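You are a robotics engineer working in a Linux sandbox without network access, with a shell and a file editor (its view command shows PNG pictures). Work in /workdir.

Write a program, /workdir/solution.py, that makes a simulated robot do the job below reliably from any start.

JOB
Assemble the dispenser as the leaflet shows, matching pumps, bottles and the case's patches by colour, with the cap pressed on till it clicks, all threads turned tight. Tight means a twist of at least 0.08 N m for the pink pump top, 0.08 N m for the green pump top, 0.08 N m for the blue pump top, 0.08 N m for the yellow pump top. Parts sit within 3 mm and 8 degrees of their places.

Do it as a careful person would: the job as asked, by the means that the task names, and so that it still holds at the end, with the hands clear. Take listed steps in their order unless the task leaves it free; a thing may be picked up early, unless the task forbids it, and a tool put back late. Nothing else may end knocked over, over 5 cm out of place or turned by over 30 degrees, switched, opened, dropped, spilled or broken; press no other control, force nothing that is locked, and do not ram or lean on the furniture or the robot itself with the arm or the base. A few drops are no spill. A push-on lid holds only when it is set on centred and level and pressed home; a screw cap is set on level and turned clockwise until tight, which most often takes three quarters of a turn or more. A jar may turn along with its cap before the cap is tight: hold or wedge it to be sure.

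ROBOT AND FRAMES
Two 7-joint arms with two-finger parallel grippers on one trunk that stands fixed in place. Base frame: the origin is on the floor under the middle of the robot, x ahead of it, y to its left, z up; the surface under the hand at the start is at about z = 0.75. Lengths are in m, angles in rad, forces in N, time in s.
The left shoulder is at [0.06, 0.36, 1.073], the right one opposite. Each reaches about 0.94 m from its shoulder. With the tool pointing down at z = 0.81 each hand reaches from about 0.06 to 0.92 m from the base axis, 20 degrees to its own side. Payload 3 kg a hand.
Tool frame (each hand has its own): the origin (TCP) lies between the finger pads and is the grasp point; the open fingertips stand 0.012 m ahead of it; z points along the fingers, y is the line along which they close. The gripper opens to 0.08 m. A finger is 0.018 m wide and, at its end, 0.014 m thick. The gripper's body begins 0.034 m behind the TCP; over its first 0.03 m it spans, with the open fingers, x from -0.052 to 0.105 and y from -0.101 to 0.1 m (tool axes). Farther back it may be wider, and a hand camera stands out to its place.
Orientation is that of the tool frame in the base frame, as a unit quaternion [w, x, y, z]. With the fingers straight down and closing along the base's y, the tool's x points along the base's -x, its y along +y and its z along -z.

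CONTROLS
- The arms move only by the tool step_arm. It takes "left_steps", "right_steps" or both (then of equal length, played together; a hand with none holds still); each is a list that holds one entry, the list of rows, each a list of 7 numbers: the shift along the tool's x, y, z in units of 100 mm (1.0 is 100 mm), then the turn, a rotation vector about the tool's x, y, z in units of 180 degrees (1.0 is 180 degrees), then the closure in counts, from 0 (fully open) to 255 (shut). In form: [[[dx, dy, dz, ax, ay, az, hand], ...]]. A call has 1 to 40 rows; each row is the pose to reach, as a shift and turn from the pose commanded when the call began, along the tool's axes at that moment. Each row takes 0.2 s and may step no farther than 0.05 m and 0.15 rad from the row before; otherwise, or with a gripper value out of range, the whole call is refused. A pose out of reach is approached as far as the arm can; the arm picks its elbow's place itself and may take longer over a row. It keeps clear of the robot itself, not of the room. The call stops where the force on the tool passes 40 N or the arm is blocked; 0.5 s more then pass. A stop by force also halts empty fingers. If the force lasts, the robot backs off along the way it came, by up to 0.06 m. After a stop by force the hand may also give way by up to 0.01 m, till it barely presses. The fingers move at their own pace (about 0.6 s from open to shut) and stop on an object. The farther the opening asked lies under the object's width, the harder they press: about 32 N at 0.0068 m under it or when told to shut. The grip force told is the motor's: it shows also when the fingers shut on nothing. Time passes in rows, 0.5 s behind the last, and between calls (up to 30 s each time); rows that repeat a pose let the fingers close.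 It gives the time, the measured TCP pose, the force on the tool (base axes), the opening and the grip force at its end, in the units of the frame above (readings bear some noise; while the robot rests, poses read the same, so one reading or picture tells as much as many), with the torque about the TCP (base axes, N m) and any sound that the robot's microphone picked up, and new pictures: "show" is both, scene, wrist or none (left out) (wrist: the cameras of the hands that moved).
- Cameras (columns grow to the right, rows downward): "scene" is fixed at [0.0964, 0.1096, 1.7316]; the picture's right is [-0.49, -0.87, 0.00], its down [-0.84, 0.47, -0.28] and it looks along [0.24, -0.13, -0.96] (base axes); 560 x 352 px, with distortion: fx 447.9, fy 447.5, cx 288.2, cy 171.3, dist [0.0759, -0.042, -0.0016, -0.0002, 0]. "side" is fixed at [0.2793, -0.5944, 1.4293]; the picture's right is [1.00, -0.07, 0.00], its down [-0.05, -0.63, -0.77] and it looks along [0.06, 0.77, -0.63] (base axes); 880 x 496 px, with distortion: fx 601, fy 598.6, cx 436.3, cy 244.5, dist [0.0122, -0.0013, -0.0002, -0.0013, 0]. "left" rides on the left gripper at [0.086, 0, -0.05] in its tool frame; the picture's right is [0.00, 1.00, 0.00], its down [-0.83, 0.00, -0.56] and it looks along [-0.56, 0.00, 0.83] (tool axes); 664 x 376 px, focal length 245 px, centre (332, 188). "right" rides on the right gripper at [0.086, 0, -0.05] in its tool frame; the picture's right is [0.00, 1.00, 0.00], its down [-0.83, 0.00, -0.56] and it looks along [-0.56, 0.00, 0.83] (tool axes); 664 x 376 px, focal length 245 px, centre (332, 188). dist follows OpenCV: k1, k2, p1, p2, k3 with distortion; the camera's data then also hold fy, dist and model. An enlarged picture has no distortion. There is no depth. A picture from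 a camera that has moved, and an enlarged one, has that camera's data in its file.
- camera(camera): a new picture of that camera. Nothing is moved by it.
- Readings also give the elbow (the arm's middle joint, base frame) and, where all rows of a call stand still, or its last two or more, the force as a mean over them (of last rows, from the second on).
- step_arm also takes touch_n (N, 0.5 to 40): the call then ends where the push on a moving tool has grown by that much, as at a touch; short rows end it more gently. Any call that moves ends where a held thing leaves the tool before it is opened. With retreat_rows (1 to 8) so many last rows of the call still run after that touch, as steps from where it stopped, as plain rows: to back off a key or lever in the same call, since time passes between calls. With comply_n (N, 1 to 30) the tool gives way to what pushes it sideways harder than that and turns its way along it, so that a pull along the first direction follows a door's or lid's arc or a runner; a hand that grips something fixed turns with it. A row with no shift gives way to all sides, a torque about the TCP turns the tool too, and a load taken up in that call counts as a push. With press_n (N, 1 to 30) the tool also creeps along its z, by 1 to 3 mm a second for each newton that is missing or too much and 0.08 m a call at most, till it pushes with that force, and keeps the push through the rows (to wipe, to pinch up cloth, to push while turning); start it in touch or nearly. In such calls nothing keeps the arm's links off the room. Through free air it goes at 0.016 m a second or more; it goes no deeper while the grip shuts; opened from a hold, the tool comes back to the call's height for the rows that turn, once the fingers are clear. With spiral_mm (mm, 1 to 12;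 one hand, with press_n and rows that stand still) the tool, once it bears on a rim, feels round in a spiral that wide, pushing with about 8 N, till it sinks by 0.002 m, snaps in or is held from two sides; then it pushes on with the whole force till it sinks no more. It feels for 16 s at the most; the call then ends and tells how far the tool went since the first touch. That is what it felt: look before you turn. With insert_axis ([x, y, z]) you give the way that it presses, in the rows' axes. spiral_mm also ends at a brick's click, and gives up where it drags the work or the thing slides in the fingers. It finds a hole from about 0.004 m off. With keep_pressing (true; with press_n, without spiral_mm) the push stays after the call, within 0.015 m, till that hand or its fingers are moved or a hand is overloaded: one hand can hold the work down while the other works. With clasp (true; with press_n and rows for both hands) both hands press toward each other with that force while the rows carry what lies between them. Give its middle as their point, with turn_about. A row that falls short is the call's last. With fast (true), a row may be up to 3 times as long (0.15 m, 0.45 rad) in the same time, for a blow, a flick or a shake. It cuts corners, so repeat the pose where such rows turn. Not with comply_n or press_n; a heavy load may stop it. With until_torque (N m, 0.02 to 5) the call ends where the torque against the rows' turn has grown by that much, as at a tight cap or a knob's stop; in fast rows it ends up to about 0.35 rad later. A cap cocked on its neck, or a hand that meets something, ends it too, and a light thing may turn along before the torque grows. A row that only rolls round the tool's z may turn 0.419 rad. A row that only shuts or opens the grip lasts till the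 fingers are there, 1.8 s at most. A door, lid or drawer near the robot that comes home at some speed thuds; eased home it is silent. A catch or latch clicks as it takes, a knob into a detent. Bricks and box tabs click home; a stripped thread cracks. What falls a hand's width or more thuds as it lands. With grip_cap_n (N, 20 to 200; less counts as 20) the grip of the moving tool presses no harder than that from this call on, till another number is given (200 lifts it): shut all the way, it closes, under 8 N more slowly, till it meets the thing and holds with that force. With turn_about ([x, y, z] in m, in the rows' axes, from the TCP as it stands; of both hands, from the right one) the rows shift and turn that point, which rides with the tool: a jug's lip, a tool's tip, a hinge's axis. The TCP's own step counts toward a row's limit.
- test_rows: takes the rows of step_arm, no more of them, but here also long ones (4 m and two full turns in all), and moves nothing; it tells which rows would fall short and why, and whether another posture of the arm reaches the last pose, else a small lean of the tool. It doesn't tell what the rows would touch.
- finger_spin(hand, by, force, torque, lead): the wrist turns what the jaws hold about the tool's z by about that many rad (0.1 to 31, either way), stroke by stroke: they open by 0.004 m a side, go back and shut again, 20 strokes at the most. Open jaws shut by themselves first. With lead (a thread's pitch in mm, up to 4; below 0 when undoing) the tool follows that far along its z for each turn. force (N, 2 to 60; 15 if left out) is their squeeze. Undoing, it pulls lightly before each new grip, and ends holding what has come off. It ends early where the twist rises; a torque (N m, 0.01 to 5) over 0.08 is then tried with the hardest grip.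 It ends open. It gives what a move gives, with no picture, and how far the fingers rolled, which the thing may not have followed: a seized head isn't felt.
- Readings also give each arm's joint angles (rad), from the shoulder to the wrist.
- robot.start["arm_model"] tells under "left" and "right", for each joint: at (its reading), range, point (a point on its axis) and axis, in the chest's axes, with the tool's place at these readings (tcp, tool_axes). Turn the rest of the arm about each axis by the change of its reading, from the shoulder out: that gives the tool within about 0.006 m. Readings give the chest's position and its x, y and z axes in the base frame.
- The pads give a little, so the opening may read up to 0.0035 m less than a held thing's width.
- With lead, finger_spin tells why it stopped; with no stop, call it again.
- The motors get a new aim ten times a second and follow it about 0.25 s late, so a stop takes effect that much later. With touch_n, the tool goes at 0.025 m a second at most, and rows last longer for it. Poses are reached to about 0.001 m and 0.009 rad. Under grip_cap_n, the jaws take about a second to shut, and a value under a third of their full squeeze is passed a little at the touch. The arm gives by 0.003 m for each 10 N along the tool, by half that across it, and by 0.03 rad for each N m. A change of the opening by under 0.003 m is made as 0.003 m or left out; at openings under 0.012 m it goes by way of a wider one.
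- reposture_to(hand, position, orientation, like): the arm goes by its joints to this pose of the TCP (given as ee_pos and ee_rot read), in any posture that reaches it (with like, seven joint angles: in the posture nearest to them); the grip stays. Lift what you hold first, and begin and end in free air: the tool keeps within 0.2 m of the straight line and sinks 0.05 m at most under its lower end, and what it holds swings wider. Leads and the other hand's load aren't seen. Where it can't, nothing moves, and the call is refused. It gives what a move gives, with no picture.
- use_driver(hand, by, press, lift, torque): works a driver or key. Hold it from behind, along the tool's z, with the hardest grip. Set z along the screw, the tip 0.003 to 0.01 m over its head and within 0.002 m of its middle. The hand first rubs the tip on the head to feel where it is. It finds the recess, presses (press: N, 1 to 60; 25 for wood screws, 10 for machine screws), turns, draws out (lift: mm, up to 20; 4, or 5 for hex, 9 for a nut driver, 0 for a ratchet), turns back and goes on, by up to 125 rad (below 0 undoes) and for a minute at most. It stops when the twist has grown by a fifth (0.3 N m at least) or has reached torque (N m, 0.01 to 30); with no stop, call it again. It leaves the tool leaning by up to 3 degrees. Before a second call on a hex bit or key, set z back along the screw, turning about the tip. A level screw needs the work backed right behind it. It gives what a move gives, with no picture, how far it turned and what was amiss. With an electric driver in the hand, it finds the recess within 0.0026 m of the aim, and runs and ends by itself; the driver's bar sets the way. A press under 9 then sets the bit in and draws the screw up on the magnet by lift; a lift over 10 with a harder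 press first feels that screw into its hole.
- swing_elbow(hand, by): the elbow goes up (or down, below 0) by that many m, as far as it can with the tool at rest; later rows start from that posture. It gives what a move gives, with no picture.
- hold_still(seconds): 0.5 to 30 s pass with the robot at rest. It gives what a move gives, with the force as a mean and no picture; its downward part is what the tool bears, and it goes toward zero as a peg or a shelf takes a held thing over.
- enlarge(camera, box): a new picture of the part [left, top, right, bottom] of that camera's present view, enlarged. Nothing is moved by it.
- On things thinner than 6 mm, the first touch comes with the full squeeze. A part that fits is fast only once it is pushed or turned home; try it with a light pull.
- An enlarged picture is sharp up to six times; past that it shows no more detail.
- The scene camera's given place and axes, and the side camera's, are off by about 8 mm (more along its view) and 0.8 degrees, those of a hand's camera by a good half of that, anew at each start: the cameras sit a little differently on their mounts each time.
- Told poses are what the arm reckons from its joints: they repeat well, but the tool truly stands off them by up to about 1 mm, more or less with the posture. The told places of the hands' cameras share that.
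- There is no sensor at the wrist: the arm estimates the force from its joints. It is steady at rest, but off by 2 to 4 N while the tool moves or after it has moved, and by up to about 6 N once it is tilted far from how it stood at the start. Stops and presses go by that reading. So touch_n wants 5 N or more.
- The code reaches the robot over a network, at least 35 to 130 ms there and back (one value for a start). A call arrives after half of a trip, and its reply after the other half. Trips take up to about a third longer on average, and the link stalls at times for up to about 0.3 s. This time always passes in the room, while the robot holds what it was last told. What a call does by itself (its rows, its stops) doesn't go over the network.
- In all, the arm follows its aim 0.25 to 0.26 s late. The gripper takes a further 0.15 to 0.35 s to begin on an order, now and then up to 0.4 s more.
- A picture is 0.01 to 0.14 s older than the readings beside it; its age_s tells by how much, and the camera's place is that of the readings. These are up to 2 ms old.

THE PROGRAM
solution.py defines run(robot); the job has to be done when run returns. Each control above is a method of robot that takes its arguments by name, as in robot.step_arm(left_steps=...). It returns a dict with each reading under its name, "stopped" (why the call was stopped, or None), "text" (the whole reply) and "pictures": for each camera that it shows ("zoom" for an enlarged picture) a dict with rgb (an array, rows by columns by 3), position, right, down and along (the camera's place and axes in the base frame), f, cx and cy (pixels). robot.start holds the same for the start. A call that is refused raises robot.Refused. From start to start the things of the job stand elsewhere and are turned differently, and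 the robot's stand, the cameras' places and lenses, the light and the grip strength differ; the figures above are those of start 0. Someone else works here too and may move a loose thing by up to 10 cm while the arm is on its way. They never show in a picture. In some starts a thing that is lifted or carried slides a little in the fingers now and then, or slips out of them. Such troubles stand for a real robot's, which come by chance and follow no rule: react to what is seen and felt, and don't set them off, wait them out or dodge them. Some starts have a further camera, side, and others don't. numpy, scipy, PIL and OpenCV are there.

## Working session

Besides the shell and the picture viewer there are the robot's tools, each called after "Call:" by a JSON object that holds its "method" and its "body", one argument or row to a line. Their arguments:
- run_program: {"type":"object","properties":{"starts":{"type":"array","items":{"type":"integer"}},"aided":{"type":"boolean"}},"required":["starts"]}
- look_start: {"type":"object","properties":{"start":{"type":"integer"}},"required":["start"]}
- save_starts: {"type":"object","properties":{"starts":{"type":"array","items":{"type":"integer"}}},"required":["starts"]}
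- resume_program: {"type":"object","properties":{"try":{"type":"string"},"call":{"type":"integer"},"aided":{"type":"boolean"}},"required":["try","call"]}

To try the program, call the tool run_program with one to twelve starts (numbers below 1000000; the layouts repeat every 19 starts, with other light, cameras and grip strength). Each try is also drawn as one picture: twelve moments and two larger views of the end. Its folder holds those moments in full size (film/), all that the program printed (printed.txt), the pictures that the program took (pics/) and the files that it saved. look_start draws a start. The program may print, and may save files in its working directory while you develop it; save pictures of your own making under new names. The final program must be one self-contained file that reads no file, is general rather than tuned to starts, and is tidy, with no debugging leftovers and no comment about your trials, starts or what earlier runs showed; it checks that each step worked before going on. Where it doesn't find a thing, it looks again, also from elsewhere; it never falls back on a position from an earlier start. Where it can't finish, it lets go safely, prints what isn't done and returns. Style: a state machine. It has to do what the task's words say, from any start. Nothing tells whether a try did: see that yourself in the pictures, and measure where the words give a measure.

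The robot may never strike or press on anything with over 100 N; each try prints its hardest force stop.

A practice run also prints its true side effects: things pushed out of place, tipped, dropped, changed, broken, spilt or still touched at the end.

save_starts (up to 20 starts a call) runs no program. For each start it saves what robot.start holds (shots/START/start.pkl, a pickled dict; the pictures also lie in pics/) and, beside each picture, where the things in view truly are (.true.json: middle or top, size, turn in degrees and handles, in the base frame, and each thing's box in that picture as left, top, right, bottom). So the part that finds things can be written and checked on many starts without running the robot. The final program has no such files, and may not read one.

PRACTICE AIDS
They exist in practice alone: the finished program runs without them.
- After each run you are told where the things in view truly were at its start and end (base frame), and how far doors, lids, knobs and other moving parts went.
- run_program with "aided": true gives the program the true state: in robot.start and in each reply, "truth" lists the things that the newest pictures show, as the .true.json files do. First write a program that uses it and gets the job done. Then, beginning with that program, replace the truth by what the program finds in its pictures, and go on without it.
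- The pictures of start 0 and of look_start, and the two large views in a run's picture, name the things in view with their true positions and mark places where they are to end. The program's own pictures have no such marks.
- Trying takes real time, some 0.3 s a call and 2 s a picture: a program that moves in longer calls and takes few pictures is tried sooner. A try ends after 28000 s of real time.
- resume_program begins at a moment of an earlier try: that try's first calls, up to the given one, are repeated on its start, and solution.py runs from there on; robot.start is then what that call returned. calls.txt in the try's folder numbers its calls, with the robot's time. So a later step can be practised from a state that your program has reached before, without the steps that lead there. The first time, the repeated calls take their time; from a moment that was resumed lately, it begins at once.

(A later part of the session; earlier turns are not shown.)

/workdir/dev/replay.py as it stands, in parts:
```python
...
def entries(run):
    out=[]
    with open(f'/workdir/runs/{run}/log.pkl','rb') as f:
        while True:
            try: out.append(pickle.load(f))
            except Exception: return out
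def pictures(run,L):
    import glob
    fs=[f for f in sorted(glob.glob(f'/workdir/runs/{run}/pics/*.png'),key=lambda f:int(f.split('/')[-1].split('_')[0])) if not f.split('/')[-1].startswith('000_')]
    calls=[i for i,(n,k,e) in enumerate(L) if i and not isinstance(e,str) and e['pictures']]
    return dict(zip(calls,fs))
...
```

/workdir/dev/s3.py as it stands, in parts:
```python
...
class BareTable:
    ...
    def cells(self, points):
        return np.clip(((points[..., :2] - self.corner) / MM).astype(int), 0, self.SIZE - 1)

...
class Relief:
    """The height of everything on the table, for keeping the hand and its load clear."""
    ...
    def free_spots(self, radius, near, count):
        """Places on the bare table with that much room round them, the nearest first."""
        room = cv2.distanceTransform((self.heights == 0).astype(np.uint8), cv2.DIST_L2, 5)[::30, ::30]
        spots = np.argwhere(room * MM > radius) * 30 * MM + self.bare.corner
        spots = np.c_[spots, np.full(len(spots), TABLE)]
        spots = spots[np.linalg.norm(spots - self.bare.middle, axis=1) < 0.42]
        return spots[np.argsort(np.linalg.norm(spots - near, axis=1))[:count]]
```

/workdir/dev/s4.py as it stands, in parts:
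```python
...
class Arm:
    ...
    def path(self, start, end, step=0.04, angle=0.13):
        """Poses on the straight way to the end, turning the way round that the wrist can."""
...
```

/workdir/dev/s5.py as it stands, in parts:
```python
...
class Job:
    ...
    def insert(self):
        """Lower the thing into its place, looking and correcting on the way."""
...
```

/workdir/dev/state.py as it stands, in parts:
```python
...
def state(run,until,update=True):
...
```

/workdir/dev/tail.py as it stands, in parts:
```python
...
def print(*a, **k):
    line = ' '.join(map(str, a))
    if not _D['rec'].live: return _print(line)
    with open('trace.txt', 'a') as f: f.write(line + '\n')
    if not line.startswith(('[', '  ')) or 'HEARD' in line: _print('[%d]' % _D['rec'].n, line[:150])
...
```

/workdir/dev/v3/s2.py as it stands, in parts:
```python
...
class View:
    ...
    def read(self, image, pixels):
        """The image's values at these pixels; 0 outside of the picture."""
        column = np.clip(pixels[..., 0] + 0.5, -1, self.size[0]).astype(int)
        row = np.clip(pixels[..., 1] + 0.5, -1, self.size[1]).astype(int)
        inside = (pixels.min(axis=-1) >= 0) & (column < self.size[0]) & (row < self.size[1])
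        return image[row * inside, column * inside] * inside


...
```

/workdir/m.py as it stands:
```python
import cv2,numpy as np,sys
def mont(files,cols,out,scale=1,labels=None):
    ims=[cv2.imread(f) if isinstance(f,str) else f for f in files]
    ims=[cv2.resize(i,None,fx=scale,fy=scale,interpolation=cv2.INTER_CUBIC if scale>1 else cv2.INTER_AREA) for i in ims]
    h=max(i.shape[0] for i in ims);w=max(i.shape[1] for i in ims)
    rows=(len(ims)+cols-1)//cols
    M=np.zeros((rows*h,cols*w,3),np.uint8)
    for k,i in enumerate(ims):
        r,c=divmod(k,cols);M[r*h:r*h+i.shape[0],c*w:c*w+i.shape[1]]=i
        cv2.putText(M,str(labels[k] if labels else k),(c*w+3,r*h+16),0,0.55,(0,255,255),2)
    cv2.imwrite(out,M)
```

```bash
cd /workdir; for s in 5 8; do echo == $s; grep -v "pump \[\|bottle \[\|board \[\|rack \[\|case \[\|settle\|measure case" runs/032_start$s/trace.txt | cut -c1-170 | sed -n '9,48p'; done
```

```text
== 5
[22 t=25 r=266] approach: move the cap to the case
    grasp [0.    0.    0.054] yaw -11 lean 12 w 0.058
    measure cap q 0.83 moved [-0.   0.3 -0.8] [0.3277 0.3662 0.7612] y79 t0.3 ERR [-0.4  0.2 -0.3] yaw 0 tilt 0
    measure cap q 0.84 moved [-0.5  0.2  0.8] [0.3272 0.3664 0.762 ] y79 t0.0 ERR [-0.8  0.4  0.5] yaw -0 tilt 0
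[28 t=63 r=275] grip: move the cap to the case
    feel False left [-0.7 -0.5  0.2] [-2.1, -1.9, -0.4]
DROP cap
Setback (move the cap to the case): dropped
[35 t=75 r=292] recover: move the cap to the case
[37 t=78 r=295] survey: move the cap to the case
     cap [0.1344 0.2099 0.7417] y35 t0.4 ERR [-0.4 -0.   2.2] yaw -0 tilt 180
[52 t=91 r=337] decide: move the cap to the case
[52 t=91 r=338] change_arms: move the cap to the case
[55 t=114 r=354] survey: move the cap to the case
     cap [0.1349 0.2083 0.7412] y34 t0.2 ERR [ 0.  -1.8  1.7] yaw -1 tilt 180
[70 t=129 r=393] decide: move the cap to the case
    not reachable row 1, 2, 3, 4, 5, 6 (row 1: the arm would meet the other arm; short by 0.037 m and 0.122 rad; no clear posture reaches the last pose from here; it does
    not reachable row 1, 2, 3, 4, 5, 6 (row 1: the arm would meet the other arm; short by 0.038 m and 0.157 rad; no clear posture reaches the last pose from here; it does
    not reachable row 1, 2, 3, 4, 5, 6 (row 1: the arm would meet the other arm; short by 0.033 m and 0.175 rad; no clear posture reaches the last pose from here; it does
    not reachable row 3, 4, 5, 6, 7 (row 3: the arm would meet the other arm; short by 0.074 m and 0.506 rad; no clear posture reaches the last pose from here; it does wi
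    not reachable row 2, 3, 4, 5, 6, 7 (row 2: the arm would meet the other arm; short by 0.012 m and 0.105 rad; no clear posture reaches the last pose from here; it does
    not reachable row 1, 2, 3, 4, 5 (row 1: the arm would meet the other arm; short by 0.151 m and 0.349 rad; no clear posture reaches the last pose from here; it does wi
    not reachable row 2, 3, 4, 5, 6, 7 (row 2: the arm would meet the other arm; short by 0.023 m and 0.209 rad; no clear posture reaches the last pose from here; it does
    not reachable row 3, 4, 5, 6, 7, 8 (row 3: the arm would meet the other arm; short by 0.05 m and 0.524 rad; no clear posture reaches the last pose from here; it does 
    not reachable row 3, 4, 5, 6, 7, 8 (row 3: the arm would meet the other arm; short by 0.058 m and 0.663 rad; no clear posture reaches the last pose from here; it does
    not reachable row 2, 3, 4, 5, 6, 7, 8 (row 2: the arm would meet the other arm; short by 0.007 m and 0.087 rad; no clear posture reaches the last pose from here; it d
Setback (move the cap to the case): there is no way to get at the cap
[80 t=129 r=412] recover: move the cap to the case
[82 t=147 r=414] survey: move the cap to the case
     cap [0.1348 0.2086 0.7406] y34 t0.2 ERR [-0.1 -1.5  1.1] yaw -1 tilt 180
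[97 t=160 r=441] decide: move the cap to the case
    not reachable row 2, 3, 4, 5, 6 (row 2: the arm would meet the other arm; short by 0.036 m and 0.157 rad; no clear posture reaches the last pose from here; it does wi
    not reachable row 2, 3, 4, 5, 6 (row 2: the arm would meet the other arm; short by 0.049 m and 0.279 rad; no clear posture reaches the last pose from here; it does wi
    not reachable row 3, 4, 5, 6, 7 (row 3: the arm would meet the other arm; short by 0.068 m and 0.436 rad; no clear posture reaches the last pose from here; it does wi
    not reachable row 3, 4, 5, 6, 7 (row 3: the arm would meet the other arm; short by 0.083 m and 0.611 rad; no clear posture reaches the last pose from here; it does wi
    not reachable row 1, 2, 3, 4, 5 (row 1: the arm would meet the other arm; short by 0.034 m and 0.087 rad; no clear posture reaches the last pose from here; it does wi
    not reachable row 2, 3, 4, 5, 6, 7 (row 2: the arm would meet the other arm; short by 0.013 m and 0.105 rad; no clear posture reaches the last pose from here; it does
    not reachable row 3, 4, 5, 6, 7, 8 (row 3: the arm would meet the other arm; short by 0.043 m and 0.419 rad; no clear posture reaches the last pose from here; it does
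    not reachable row 3, 4, 5, 6, 7, 8 (row 3: the arm would meet the other arm; short by 0.051 m and 0.541 rad; no clear posture reaches the last pose from here; it does
    not reachable row 3, 4, 5, 6, 7, 8 (row 3: the arm would meet the other arm; short by 0.057 m and 0.663 rad; no clear posture reaches the last pose from here; it does
== 8
[25 t=26 r=257] approach: move the cap to the case
    grasp [0.    0.    0.054] yaw -42 lean 0 w 0.058
    measure cap q 0.86 moved [-0.1  0.3 -1. ] [0.3855 0.2999 0.761 ] y48 t0.9 ERR [ 1.7 -0.5 -0.5] yaw 0 tilt 0
    measure cap q 0.85 moved [-0.3 -0.3  1. ] [0.3852 0.2997 0.762 ] y48 t0.0 ERR [ 1.2 -0.3  0.5] yaw 0 tilt 0
[31 t=62 r=264] grip: move the cap to the case
    feel False left [ 0.5  0.1 -0.2] [2.6, 1.3, -0.8]
DROP cap
Setback (move the cap to the case): dropped
[38 t=75 r=278] recover: move the cap to the case
[40 t=78 r=281] survey: move the cap to the case
     cap [0.428  0.1688 0.769 ] y31 t14.3 ERR [ 1.7  0.5 -0.5] yaw 0 tilt 166
[55 t=92 r=324] decide: move the cap to the case
[56 t=92 r=329] approach: move the cap to the case
    grasp [0.   0.   0.08] yaw 2 lean 14 w 0.000
    measure cap q 0.84 moved [ 0.8 -0.1 -1.2] [0.4289 0.1687 0.7678] y31 t13.4 ERR [ 2.9  0.7 -1.6] yaw -0 tilt 166
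    measure cap q 0.82 moved [-0.1 -0.   0.4] [0.4287 0.1687 0.7682] y31 t13.5 ERR [ 2.8  0.6 -1.3] yaw -0 tilt 166
[61 t=113 r=337] probe: move the cap to the case
    feel False left [-0.6 -0.3  0.1] [-0.3, 0.6, -0.3]
[64 t=118 r=341] decide: move the cap to the case
[64 t=118 r=341] unwind: move the cap to the case
[66 t=124 r=345] decide: move the cap to the case
[67 t=124 r=346] approach: move the pink bottle aside
    grasp [0.     0.     0.0925] yaw 23 lean 8 w 0.014
    measure pink bottle q 0.96 moved [ 0.8  0.5 -0.1] [0.4749 0.1864 0.7633] y83 t7.3 ERR [1.4 0.3 0.5] yaw 0 tilt 8
    measure pink bottle q 0.95 moved [-0.3 -0.1 -0. ] [0.4745 0.1863 0.7633] y83 t7.4 ERR [1.2 0.3 0.4] yaw 0 tilt 8
[72 t=130 r=351] grip: move the pink bottle aside
    feel False left [-0.2  0.  -0.2] [1.9, 2.0, -1.1]
[75 t=134 r=354] carry: move the pink bottle aside
    goal [0.4887 0.2931 0.762 ] yaw 23 lean 0 w 0.0143
    load q 0.95 0.94 in hand [ 0.4  0.  92.3] [0.4736 0.1851 0.8536] y83 t8.0 ERR [ 0.7  0.2 -0.3] yaw 0 tilt 8
[79 t=140 r=361] insert: move the pink bottle aside
    load q 0.94 0.94 in hand [ 0.5 -0.  92.3] [0.489  0.2936 0.8044] y83 t0.0 ERR [ 1.  -0.4 -0.1] yaw -0 tilt 0
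    measure board q 0.85 moved [-0.5 -0.3  0. ] [0.4384 0.2174 0.75  ] y-7 t0.0 ERR [ 0.4 -0.6  0. ] yaw -0 tilt 0
    feel True left [ 0.5 -0.4  3.8] [0.9, 0.3, -1.7]
[82 t=144 r=367] release: move the pink bottle aside
[84 t=147 r=370] check: move the pink bottle aside
    measure pink bottle q 1.02 moved [-0.3 -0.1  0. ] [0.4879 0.2927 0.762 ] y85 t0.0 ERR [ 0.9 -0.3  0.5] yaw 2 tilt 0
[85 t=147 r=371] decide: move the pink bottle aside
[86 t=147 r=372] approach: move the blue bottle aside
    grasp [0.    0.    0.068] yaw -8 lean 13 w 0.023
```

```bash
cd /workdir; for s in 6; do echo == $s; grep -v "pump \[\|bottle \[\|board \[\|rack \[\|case \[\|settle\|measure case\|feel" runs/032_start$s/trace.txt | cut -c1-170 | sed -n '13,110p'; done
```

```text
== 6
[28 t=63 r=281] grip: move the cap to the case
DROP cap
Setback (move the cap to the case): dropped
[35 t=76 r=298] recover: move the cap to the case
[37 t=79 r=301] survey: move the cap to the case
     cap [0.6318 0.1439 0.7909] y12 t90.0 ERR [ 0.6  0.  -0.1] yaw 14 tilt 90
[52 t=95 r=349] decide: move the cap to the case
[53 t=95 r=357] approach: move the cap to the case
    grasp [-0.0169  0.      0.035 ] yaw 12 lean 11 w 0.058
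    measure cap q 0.95 moved [-0.  -0.1  0. ] [0.6318 0.1438 0.7909] y12 t90.0 ERR [ 0.5  0.  -0.1] yaw 14 tilt 90
    measure cap q 0.85 moved [ 0.2 -0.   0. ] [0.632  0.1437 0.7909] y12 t90.0 ERR [ 0.7  0.1 -0.1] yaw 14 tilt 90
[59 t=118 r=365] grip: move the cap to the case
[62 t=124 r=369] carry: move the cap to the case
    goal [0.6076 0.4418 0.7789] yaw 45 lean 11 w 0.0574
    load q 0.77 0.92 in hand [37.5  0.6 10.2] [0.6317 0.1445 0.8879] y12 t89.4 ERR [1.5 0.7 0.3] yaw 9 tilt 90
[66 t=131 r=379] insert: move the cap to the case
    load q 0.58 0.56 in hand [37.4  0.1 10.3] [0.6077 0.4408 0.7987] y45 t90.1 ERR [1.  0.2 0.6] yaw -7 tilt 89
[70 t=135 r=386] release: move the cap to the case
[72 t=138 r=388] check: move the cap to the case
    measure cap q 0.60 moved [ 0.6  0.6 -2.8] [0.6082 0.4424 0.7761] y45 t89.2 ERR [ 1.   0.4 -2.4] yaw 0 tilt 90
[73 t=138 r=390] decide: move the cap to the case
[74 t=138 r=390] approach: move the cap to the case
    grasp [0.    0.    0.055] yaw 44 lean 49 w 0.058
    measure cap q 0.84 moved [-0.3 -0.2  2.8] [0.6079 0.4422 0.7789] y44 t90.0 ERR [ 0.5  0.4 -0.1] yaw -1 tilt 90
    measure cap q 0.82 moved [-0.1  0.   0. ] [0.6078 0.4422 0.7789] y44 t90.0 ERR [ 0.4  0.4 -0.1] yaw -1 tilt 90
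[79 t=144 r=396] grip: move the cap to the case
[82 t=148 r=400] carry: move the cap to the case
    goal [0.632  0.4962 0.75  ] yaw -150 lean 40 w 0.0574
    load q 0.82 0.84 in hand [36.7  0.  42. ] [0.607  0.4426 0.7997] y44 t90.4 ERR [0.7 0.7 0.5] yaw -10 tilt 90
[87 t=162 r=417] insert: move the cap to the case
    load q 0.84 0.83 in hand [36.6 -0.  42. ] [0.6326 0.4956 0.7707] y-150 t0.3 ERR [ 0.5 -0.5  1.2] yaw 0 tilt 179
[90 t=164 r=423] release: move the cap to the case
[92 t=168 r=426] check: move the cap to the case
    measure cap q 0.87 moved [-2.6 -0.3 -0.5] [0.6294 0.4959 0.7495] y-150 t0.7 ERR [-2.4 -0.8 -0. ] yaw 0 tilt 180
[93 t=168 r=427] decide: move the cap to the case
[94 t=168 r=428] approach: move the cap to the case
    grasp [0.   0.   0.08] yaw 0 lean 1 w 0.000
    measure cap q 0.73 moved [2.8 1.5 0.5] [0.6322 0.4974 0.75  ] y-150 t0.0 ERR [0.2 0.4 0.5] yaw -0 tilt 180
    measure cap q 0.71 moved [ 0.2 -0.1  0. ] [0.6324 0.4973 0.75  ] y-151 t0.0 ERR [0.4 0.3 0.5] yaw -1 tilt 180
[99 t=178 r=439] probe: move the cap to the case
[102 t=183 r=444] decide: move the cap to the case
[103 t=183 r=445] approach: move the cap to the case
    grasp [ 0.    -0.     0.014] yaw -151 lean 40 w 0.058
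    measure cap q 0.94 moved [ 0.4 -0.3  0.5] [0.6328 0.497  0.8195] y123 t179.8 ERR [ 0.8 -0.1  1. ] yaw 3 tilt 180
    measure cap q 0.86 moved [-2.8 -0.7 -0.5] [0.63   0.4963 0.819 ] y45 t180.0 ERR [-2.  -0.7  0.5] yaw 15 tilt 180
[108 t=192 r=455] grip: move the cap to the case
[111 t=197 r=460] carry: move the cap to the case
    goal [0.692  0.4617 0.7789] yaw -90 lean 50 w 0.0574
    load q 0.78 0.86 in hand [ -9.6  -0.1 -11. ] [0.6296 0.4962 0.8397] y-119 t179.4 ERR [-1.7 -1.5  0.2] yaw 31 tilt 180
[115 t=206 r=473] insert: move the cap to the case
    load q 0.79 0.75 in hand [-10.1  -0.2 -11. ] [0.6902 0.4599 0.7985] y90 t90.0 ERR [-0.7 -0.6 -2.5] yaw -18 tilt 90
[121 t=213 r=481] release: move the cap to the case
[123 t=216 r=484] check: move the cap to the case
    measure cap q 0.83 moved [ 0.1 -0.7  0. ] [0.6921 0.461  0.7789] y90 t90.0 ERR [ 0.2 -0.5 -0.1] yaw -0 tilt 90
[124 t=216 r=485] decide: move the cap to the case
    not reachable row 2, 3, 4, 5, 6, 7 (row 2: the arm is stretched; short by 0.005 m and 0.384 rad; another posture of the arm reaches the last pose)
    not reachable row 2, 3, 4, 5, 6, 7 (row 2: the arm is stretched; short by 0.005 m and 0.384 rad; another posture of the arm reaches the last pose)
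    not reachable row 3, 4, 5, 6, 7, 8 (row 3: the arm is stretched; short by 0.008 m and 0.628 rad; another posture of the arm reaches the last pose)
    not reachable row 3, 4, 5, 6, 7 (row 3: the arm is stretched; short by 0.008 m and 0.628 rad; another posture of the arm reaches the last pose)
[129 t=216 r=489] approach: move the cap to the case
    grasp [-0.0169  0.      0.035 ] yaw 90 lean 0 w 0.058
    measure cap q 0.76 moved [-0.5  2.2  0. ] [0.6917 0.4632 0.7789] y90 t90.0 ERR [-0.1  1.7 -0.1] yaw -0 tilt 90
    measure cap q 0.69 moved [-0.2 -0.1  0. ] [0.6915 0.4632 0.7789] y89 t90.0 ERR [-0.2  1.6 -0.1] yaw -1 tilt 90
[135 t=227 r=498] grip: move the cap to the case
[138 t=232 r=502] carry: move the cap to the case
    goal [0.6076 0.4418 0.7789] yaw 45 lean 0 w 0.0574
    load q 0.69 0.27 in hand [35.4 -0.2 16.2] [0.6915 0.4625 0.7992] y90 t90.5 ERR [-0.2  1.  -0.1] yaw 36 tilt 90
[142 t=238 r=510] insert: move the cap to the case
    load q 0.61 0.23 in hand [34.5 -0.3 17.1] [0.608  0.4428 0.7974] y45 t88.8 ERR [1.4 1.1 0.1] yaw 8 tilt 89
[146 t=242 r=516] release: move the cap to the case
[148 t=245 r=519] check: move the cap to the case
    measure cap q 0.61 moved [-0.4  0.6 -2.1] [0.6072 0.4424 0.7768] y43 t89.3 ERR [ 0.9  1.4 -1.7] yaw -2 tilt 90
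[149 t=245 r=520] decide: move the cap to the case
[150 t=245 r=520] approach: move the cap to the case
    grasp [0.    0.    0.055] yaw 44 lean 49 w 0.058
    measure cap q 0.88 moved [-0.1 -1.4  2.1] [0.6071 0.441  0.7789] y45 t90.0 ERR [ 0.7  0.2 -0.1] yaw -0 tilt 90
    measure cap q 0.79 moved [-1.5 -1.6  1.5] [0.6056 0.4394 0.7804] y44 t95.1 ERR [-0.9 -1.5 -1.7] yaw -1 tilt 90
[156 t=252 r=526] grip: move the cap to the case
[159 t=256 r=529] carry: move the cap to the case
    goal [0.632  0.4662 0.75  ] yaw -150 lean 40 w 0.0574
    load q 0.89 0.86 in hand [35.8 -0.2 41.3] [0.6054 0.4399 0.8003] y44 t95.5 ERR [-1.1 -1.  -2. ] yaw -36 tilt 90
[163 t=267 r=543] insert: move the cap to the case
    load q 0.79 0.57 in hand [35.6 -0.2 41.3] [0.6328 0.4654 0.7709] y-150 t0.3 ERR [-1.4 -1.6 -1.6] yaw -1 tilt 5
[166 t=270 r=547] release: move the cap to the case
[168 t=273 r=550] check: move the cap to the case
    measure cap q 0.87 moved [1.3 0.5 0. ] [0.6333 0.4667 0.75  ] y-150 t0.0 ERR [ 0.3 -0.3  0.5] yaw 0 tilt 0
[169 t=273 r=550] decide: move the cap to the case
[170 t=273 r=551] approach: move the cap to the case
    grasp [0.   0.   0.08] yaw 0 lean 0 w 0.000
    measure cap q 0.64 moved [-0.5  0.8  0. ] [0.6328 0.4675 0.75  ] y-150 t0.0 ERR [-0.2  0.5  0.5] yaw -0 tilt 0
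    measure cap q 0.61 moved [ 0.3 -0.1  0. ] [0.6331 0.4674 0.75  ] y-151 t0.0 ERR [0.1 0.4 0.5] yaw -1 tilt 0
[175 t=283 r=559] probe: move the cap to the case
[179 t=289 r=563] decide: move the cap to the case
[180 t=289 r=564] approach: move the cap to the case
    grasp [0.    0.    0.054] yaw 29 lean 0 w 0.058
    measure cap q 0.59 moved [ 1.5  2.3 -2.5] [0.6346 0.4697 0.7475] y-150 t0.6 ERR [ 2.   2.7 -2. ] yaw -0 tilt 0
    measure cap q 0.49 moved [ 1.5 -1.3  0.6] [0.6361 0.4684 0.7482] y-149 t0.7 ERR [ 3.   1.8 -1.3] yaw 1 tilt 0
Setback (move the cap to the case): the cap is not where it was
```

```bash
cd /workdir; grep -v "pump \[\|bottle \[\|board \[\|rack \[\|case \[\|settle\|measure case\|feel" runs/032_start8/trace.txt | cut -c1-150 | grep -n "" | sed -n '38,200p' | grep -i "cap\|setback" | tail -42; echo; grep -v "pump \[\|bottle \[\|board \[\|rack \[\|case \[\|settle\|measure case\|feel" runs/032_start0/trace.txt | cut -c1-150 | sed -n '17,42p'; export OMP_NUM_THREADS=1; python3 - <<'E'
import sys; sys.path.insert(0,'/workdir/dev'); sys.path.insert(0,'/workdir')
import replay as R, cv2, numpy as np
from m import mont
run='032_start6'; L=R.entries(run); P=R.pictures(run,L)
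sel=[i for i in sorted(P) if 167<=i<=203]
print(sel)
sel=sel[:5]+sel[5:17:2][:4]
mont([cv2.imread(P[i]) for i in sel],3,'/tmp/a.png',scale=0.75,labels=sel)
E
```

```text
91:    measure cap q 0.92 moved [-1.2 -0.6 -0.5] [0.4123 0.1599 0.8362] y-150 t165.8 ERR [0.7 0.2 0.8] yaw -1 tilt 166
92:    measure cap q 0.87 moved [-0.4  0.   0.1] [0.4119 0.16   0.8363] y-151 t165.5 ERR [0.4 0.3 0.9] yaw -2 tilt 166
93:[197 t=287 r=538] grip: move the cap to the case
94:[200 t=292 r=541] carry: move the cap to the case
97:[204 t=301 r=552] insert: move the cap to the case
99:[208 t=305 r=558] release: move the cap to the case
100:[210 t=308 r=561] check: move the cap to the case
101:    measure cap q 0.94 moved [-0.7  0.7 -9.7] [ 0.0636 -0.0073  0.7692] y-45 t90.5 ERR [ 1.   0.3 -0.1] yaw -0 tilt 90
102:[211 t=308 r=562] decide: move the cap to the case
103:[211 t=308 r=562] unwind: move the cap to the case
104:[213 t=317 r=570] decide: move the cap to the case
105:[214 t=317 r=571] approach: move the cap to the case
107:    measure cap q 0.94 moved [-0.3  0.2 -0.1] [ 0.0633 -0.0071  0.7691] y-45 t91.1 ERR [ 0.7  0.5 -0.5] yaw -0 tilt 90
108:    measure cap q 0.79 moved [-0.3  0.4  0. ] [ 0.063  -0.0067  0.7692] y-45 t90.9 ERR [ 0.3  0.9 -0.3] yaw -0 tilt 90
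109:[221 t=329 r=583] grip: move the cap to the case
110:[224 t=334 r=587] carry: move the cap to the case
113:[228 t=343 r=601] insert: move the cap to the case
115:[234 t=349 r=611] release: move the cap to the case
116:[236 t=352 r=616] check: move the cap to the case
117:    measure cap q 0.95 moved [-1.2 -0.4 -9.6] [ 0.1221 -0.0327  0.7693] y-180 t91.2 ERR [ 1.6  0.2 -0.5] yaw 0 tilt 90
118:[237 t=352 r=617] decide: move the cap to the case
119:[237 t=352 r=617] unwind: move the cap to the case
120:[239 t=360 r=627] decide: move the cap to the case
121:[240 t=360 r=628] approach: move the cap to the case
123:    measure cap q 0.92 moved [-0.5 -0.3 -0.1] [ 0.1216 -0.033   0.7691] y-180 t90.9 ERR [ 1.1 -0.1 -0.4] yaw 0 tilt 90
124:    measure cap q 0.89 moved [0.2 0.1 0.1] [ 0.1217 -0.0329  0.7692] y-180 t90.9 ERR [ 1.2 -0.  -0.3] yaw 0 tilt 90
125:[246 t=367 r=640] grip: move the cap to the case
126:[249 t=372 r=647] carry: move the cap to the case
129:[252 t=375 r=653] insert: move the cap to the case
131:[255 t=378 r=660] release: move the cap to the case
132:[257 t=381 r=664] check: move the cap to the case
133:    measure cap q 0.70 moved [-3.3  2.3  4.2] [ 0.1199 -0.0301  0.7831] y-180 t90.6 ERR [-1.6  2.3 13.7] yaw 0 tilt 90
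134:[258 t=381 r=665] decide: move the cap to the case
139:[263 t=381 r=672] approach: move the cap to the case
141:    measure cap q 0.68 moved [0.3 1.7 2.5] [ 0.1202 -0.0284  0.7856] y-180 t92.9 ERR [-1.3  3.5 14.9] yaw 0 tilt 90
142:    measure cap q 0.50 moved [-2.8 -1.1  3.6] [ 0.1174 -0.0295  0.7893] y-178 t95.7 ERR [-3.9  3.3 16.8] yaw 2 tilt 90
143:Setback (move the cap to the case): the cap is not where it was
144:[268 t=385 r=677] recover: move the cap to the case
145:[270 t=389 r=681] survey: move the cap to the case
146:     cap [ 0.1284 -0.0208  0.7789] y-171 t90.0 ERR [7.3 5.7 9.9] yaw 9 tilt 90
147:SKIP move the cap to the case
148:[285 t=403 r=712] give_up: move the cap to the case

[35 t=76 r=292] recover: move the cap to the case
[37 t=79 r=294] survey: move the cap to the case
     cap [0.3061 0.2209 0.762 ] y79 t0.0 ERR [ 0.1 -0.1  0.5] yaw 1 tilt 0
[52 t=92 r=324] decide: move the cap to the case
[53 t=92 r=330] approach: move the cap to the case
    grasp [0.     0.     0.0816] yaw -26 lean 12 w 0.000
    measure cap q 0.95 moved [ 0.9  0.2 -1.4] [0.307  0.2211 0.7606] y78 t0.5 ERR [ 1.   0.4 -0.9] yaw 0 tilt 0
    measure cap q 0.89 moved [-0.6  0.6  1.4] [0.3064 0.2218 0.762 ] y78 t0.0 ERR [0.4 0.8 0.5] yaw 0 tilt 0
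[58 t=112 r=337] probe: move the cap to the case
[62 t=118 r=342] decide: move the cap to the case
[63 t=118 r=343] approach: move the cap to the case
    grasp [0.    0.    0.054] yaw -12 lean 12 w 0.058
    measure cap q 0.88 moved [ 0.5 -0.4 -1.4] [0.3069 0.2213 0.7606] y78 t0.3 ERR [-0.2  0.5 -0.9] yaw 0 tilt 0
    measure cap q 0.89 moved [0.  0.1 0.3] [0.3069 0.2215 0.7609] y78 t0.3 ERR [-0.3  0.6 -0.6] yaw 0 tilt 0
[68 t=123 r=348] grip: move the cap to the case
[71 t=128 r=352] carry: move the cap to the case
    goal [0.4232 0.0543 0.8   ] yaw -7 lean 12 w 0.0578
    load q 0.74 0.95 in hand [-10.9   0.2  53. ] [0.3072 0.2221 0.7806] y78 t0.0 ERR [ 0.1  1.1 -0.9] yaw 0 tilt 0
      HEARD thud call 74
Setback (move the cap to the case): the left arm was stopped: stopped in row 7 (left hand): the held thing left the tool; the commanded pose is now th
[74 t=132 r=357] recover: move the cap to the case
[76 t=135 r=360] survey: move the cap to the case
     cap [0.3319 0.1862 0.762 ] y80 t0.0 ERR [-0.1  0.2  0.5] yaw -0 tilt 0
[91 t=149 r=395] decide: move the cap to the case
[92 t=149 r=401] approach: move the cap to the case
    grasp [0.     0.     0.0816] yaw -40 lean 12 w 0.000
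[169, 173, 175, 183, 185, 189, 190, 192, 193, 195, 196, 198, 199, 201, 202]
```

View /tmp/a.png

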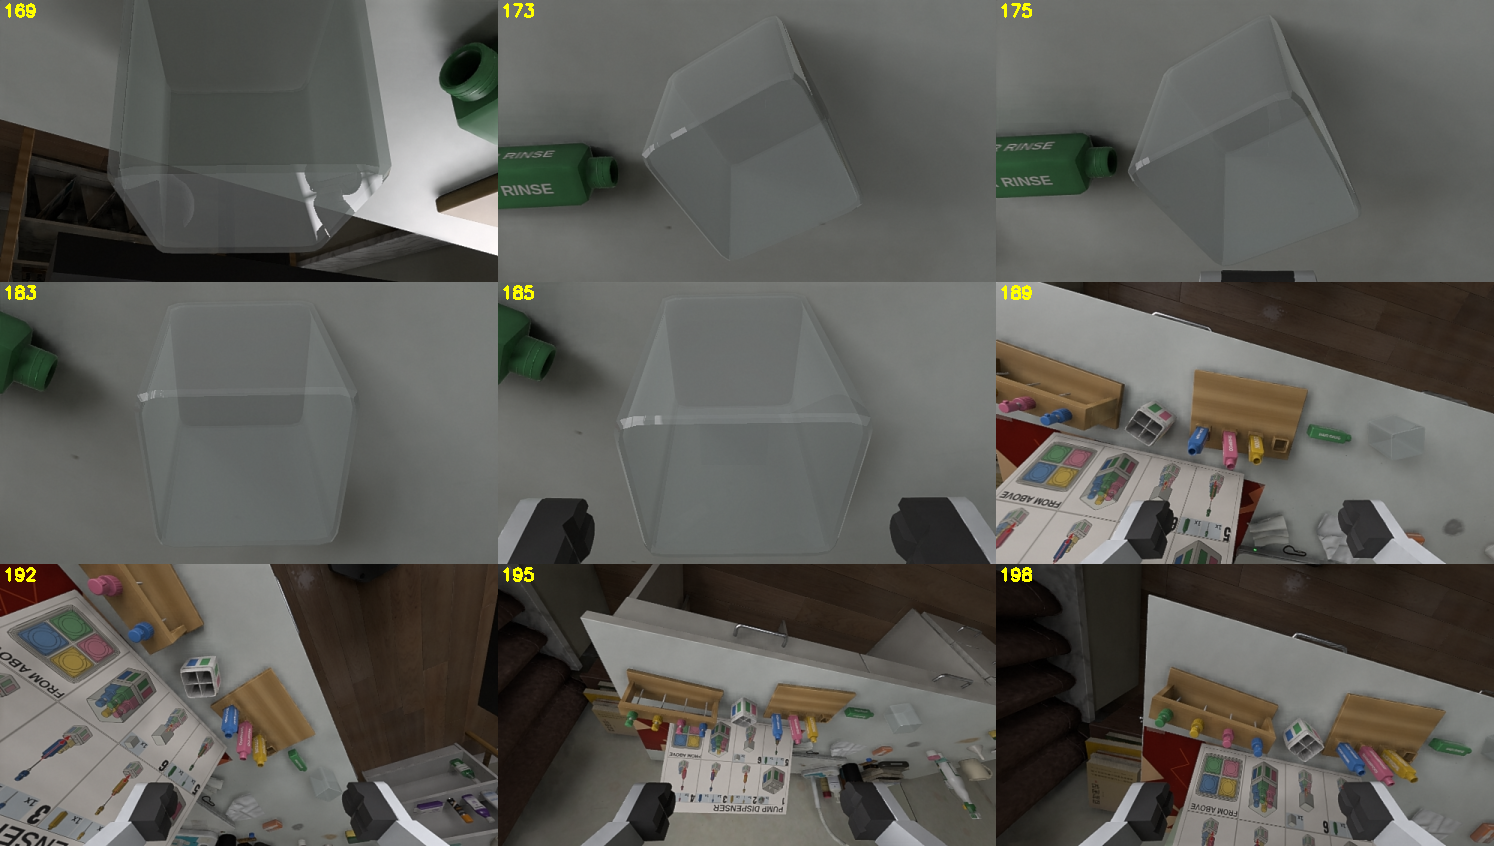

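```bash
cd /workdir; sed -n '/^def fit/,$p' dev/s2.py; sed -n '/^def edge_gains\|^def profile\|^PROFILE/,/^def fit/p' dev/s2.py | head -60; export OMP_NUM_THREADS=1; python3 - <<'E'
exec(open('/workdir/dev/state.py').read())
ims=[]
for run in ('032_start8','032_start5','032_start3','032_start0'):
    t,V,tr=state(run,60)
    r=Relief(t); h=np.clip(r.heights/0.13*255,0,255).astype(np.uint8); im=cv2.applyColorMap(h,cv2.COLORMAP_JET)
    for s in r.free_spots(0.06,t.middle,400): cv2.circle(im,tuple(int(x) for x in r.bare.cells(s)[::-1]),4,(255,255,255),-1)
    ims.append(im[::-1,::-1].copy()); print(t.middle)
mont(ims,2,'/tmp/a.png',scale=0.5)
E
```

```text
def fit(shape, guess, views, spread, others=(), pivot=None, axes=None):
    """Move a shape from the guessed pose till its edges lie on those in the views.

    spread: how far the guess may be off, in mm and degrees, along and about the axes
    through the pivot.  Returns the pose and the share of its edges that were found."""
    rng = np.random.default_rng(0)
    spread = np.array(spread, float) * ([MM] * 3 + [DEG] * 3)
    pivot = guess.pos if pivot is None else pivot
    axes = np.eye(3) if axes is None else axes

    def posed(change):
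        shift, rotation = (change * spread).reshape(2, 3) @ axes.T
        return guess.turned(rotation, pivot).shifted(shift)

    reach = max(spread[:3].max(), spread[3:].max() * shape.radius, 2 * MM)
    change, quality = np.zeros(6), 0.0
    for stage, blur in enumerate(np.geomspace(reach / 2.5, 0.5 * MM, 4)):
        pose, pieces = posed(change), []
        nudges = [posed(change + 1e-3 * one) @ pose.inverse() for one in np.eye(6)]
        for view in views:
            for material, points, pixels, normals in visible_edges(shape, pose, view, others):
                scale = view.focal / ((points - view.camera.pos) @ view.camera.axis)
                steps = np.maximum(0.7, blur * scale / 2)
                slopes = np.stack([((view.project(nudge.apply(points)) - pixels) * normals).sum(axis=1)
                                   for nudge in nudges], axis=1) * 1e3 / steps[:, None]
                trust = steps ** 2 / (0.6 ** 2 + (0.25 * MM * scale) ** 2) / 10
                pieces.append((slopes, trust, *edge_peaks(view, material, pixels, normals, steps)))
        if sum(len(piece[1]) for piece in pieces) < 15:
            return guess, 0.0
        slopes, trust, strength, where = (np.concatenate(column) for column in zip(*pieces))
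        step = np.zeros(6)
        if stage < 2:
            trials = np.vstack([np.zeros(6), rng.normal(size=(1500, 6)) * (1.2, 0.45)[stage]])
            some = rng.permutation(len(slopes))[:500]
            gains = (strength[some, None] * np.exp(-(PROFILE[:, None] - where[some, None]) ** 2 / 8)).max(axis=2)
            lands = np.clip(np.rint(trials @ slopes[some].T), PROFILE[0], PROFILE[-1]).astype(int) - PROFILE[0]
            scores = gains[np.arange(len(some)), lands].mean(axis=1) - 0.004 * ((change + trials) ** 2).sum(axis=1)
            step = trials[scores.argmax()]
        for _ in range(6):
            pull = strength * np.exp(-(where - (slopes @ step)[:, None]) ** 2 / 8)
            target = (pull * where).sum(axis=1) / (pull.sum(axis=1) + 1e-9)
            weighted = slopes.T * (pull.max(axis=1) * trust)
            step = np.linalg.solve(weighted @ slopes + np.eye(6), weighted @ target - change)
        change, quality = change + step, pull.max(axis=1).mean()
    return posed(change), quality
PROFILE = np.arange(-23, 24)


def edge_peaks(view, material, pixels, normals, steps):
    """Along each normal: how strong an edge there is at each step, and exactly where."""
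    line = pixels[:, None] + normals[:, None] * (steps[:, None] * PROFILE)[..., None]
    lines = [(line + aside * normals[:, None, ::-1] * [1, -1]).astype(np.float32)
             for aside in (-2.4, -0.8, 0.8, 2.4)]

    def fall(image, gap):
        values = np.mean([cv2.remap(image, line, None, cv2.INTER_LINEAR, borderMode=cv2.BORDER_REPLICATE)
                          for line in lines], axis=0)
        return values[:, :-2 * gap] - values[:, 2 * gap:]

    contrast = fall(view.plain, 2)
    contrast = contrast[..., 0] if material == "light" else np.linalg.norm(contrast, axis=2)
    before, here, after = contrast[:, :-2], contrast[:, 1:-1], contrast[:, 2:]
    if material == "plain":
        strength = ramp(here, 0.02, 0.12)
    elif material == "light":
        strength = ramp(here, 0.03, 0.25)
    else:
        strength = ramp(fall(view.map(material), 3), 0.05, 0.4)
    offset = np.clip((before - after) / (2 * (before - 2 * here + after) - 1e-9), -0.5, 0.5)
    return strength * ((here >= before) & (here > after)), PROFILE[3:-3] + offset


def fit(shape, guess, views, spread, others=(), pivot=None, axes=None):
[0.4389 0.1377 0.75  ]
[0.352  0.1954 0.75  ]
[0.4545 0.0314 0.75  ]
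[0.3716 0.1486 0.75  ]
```

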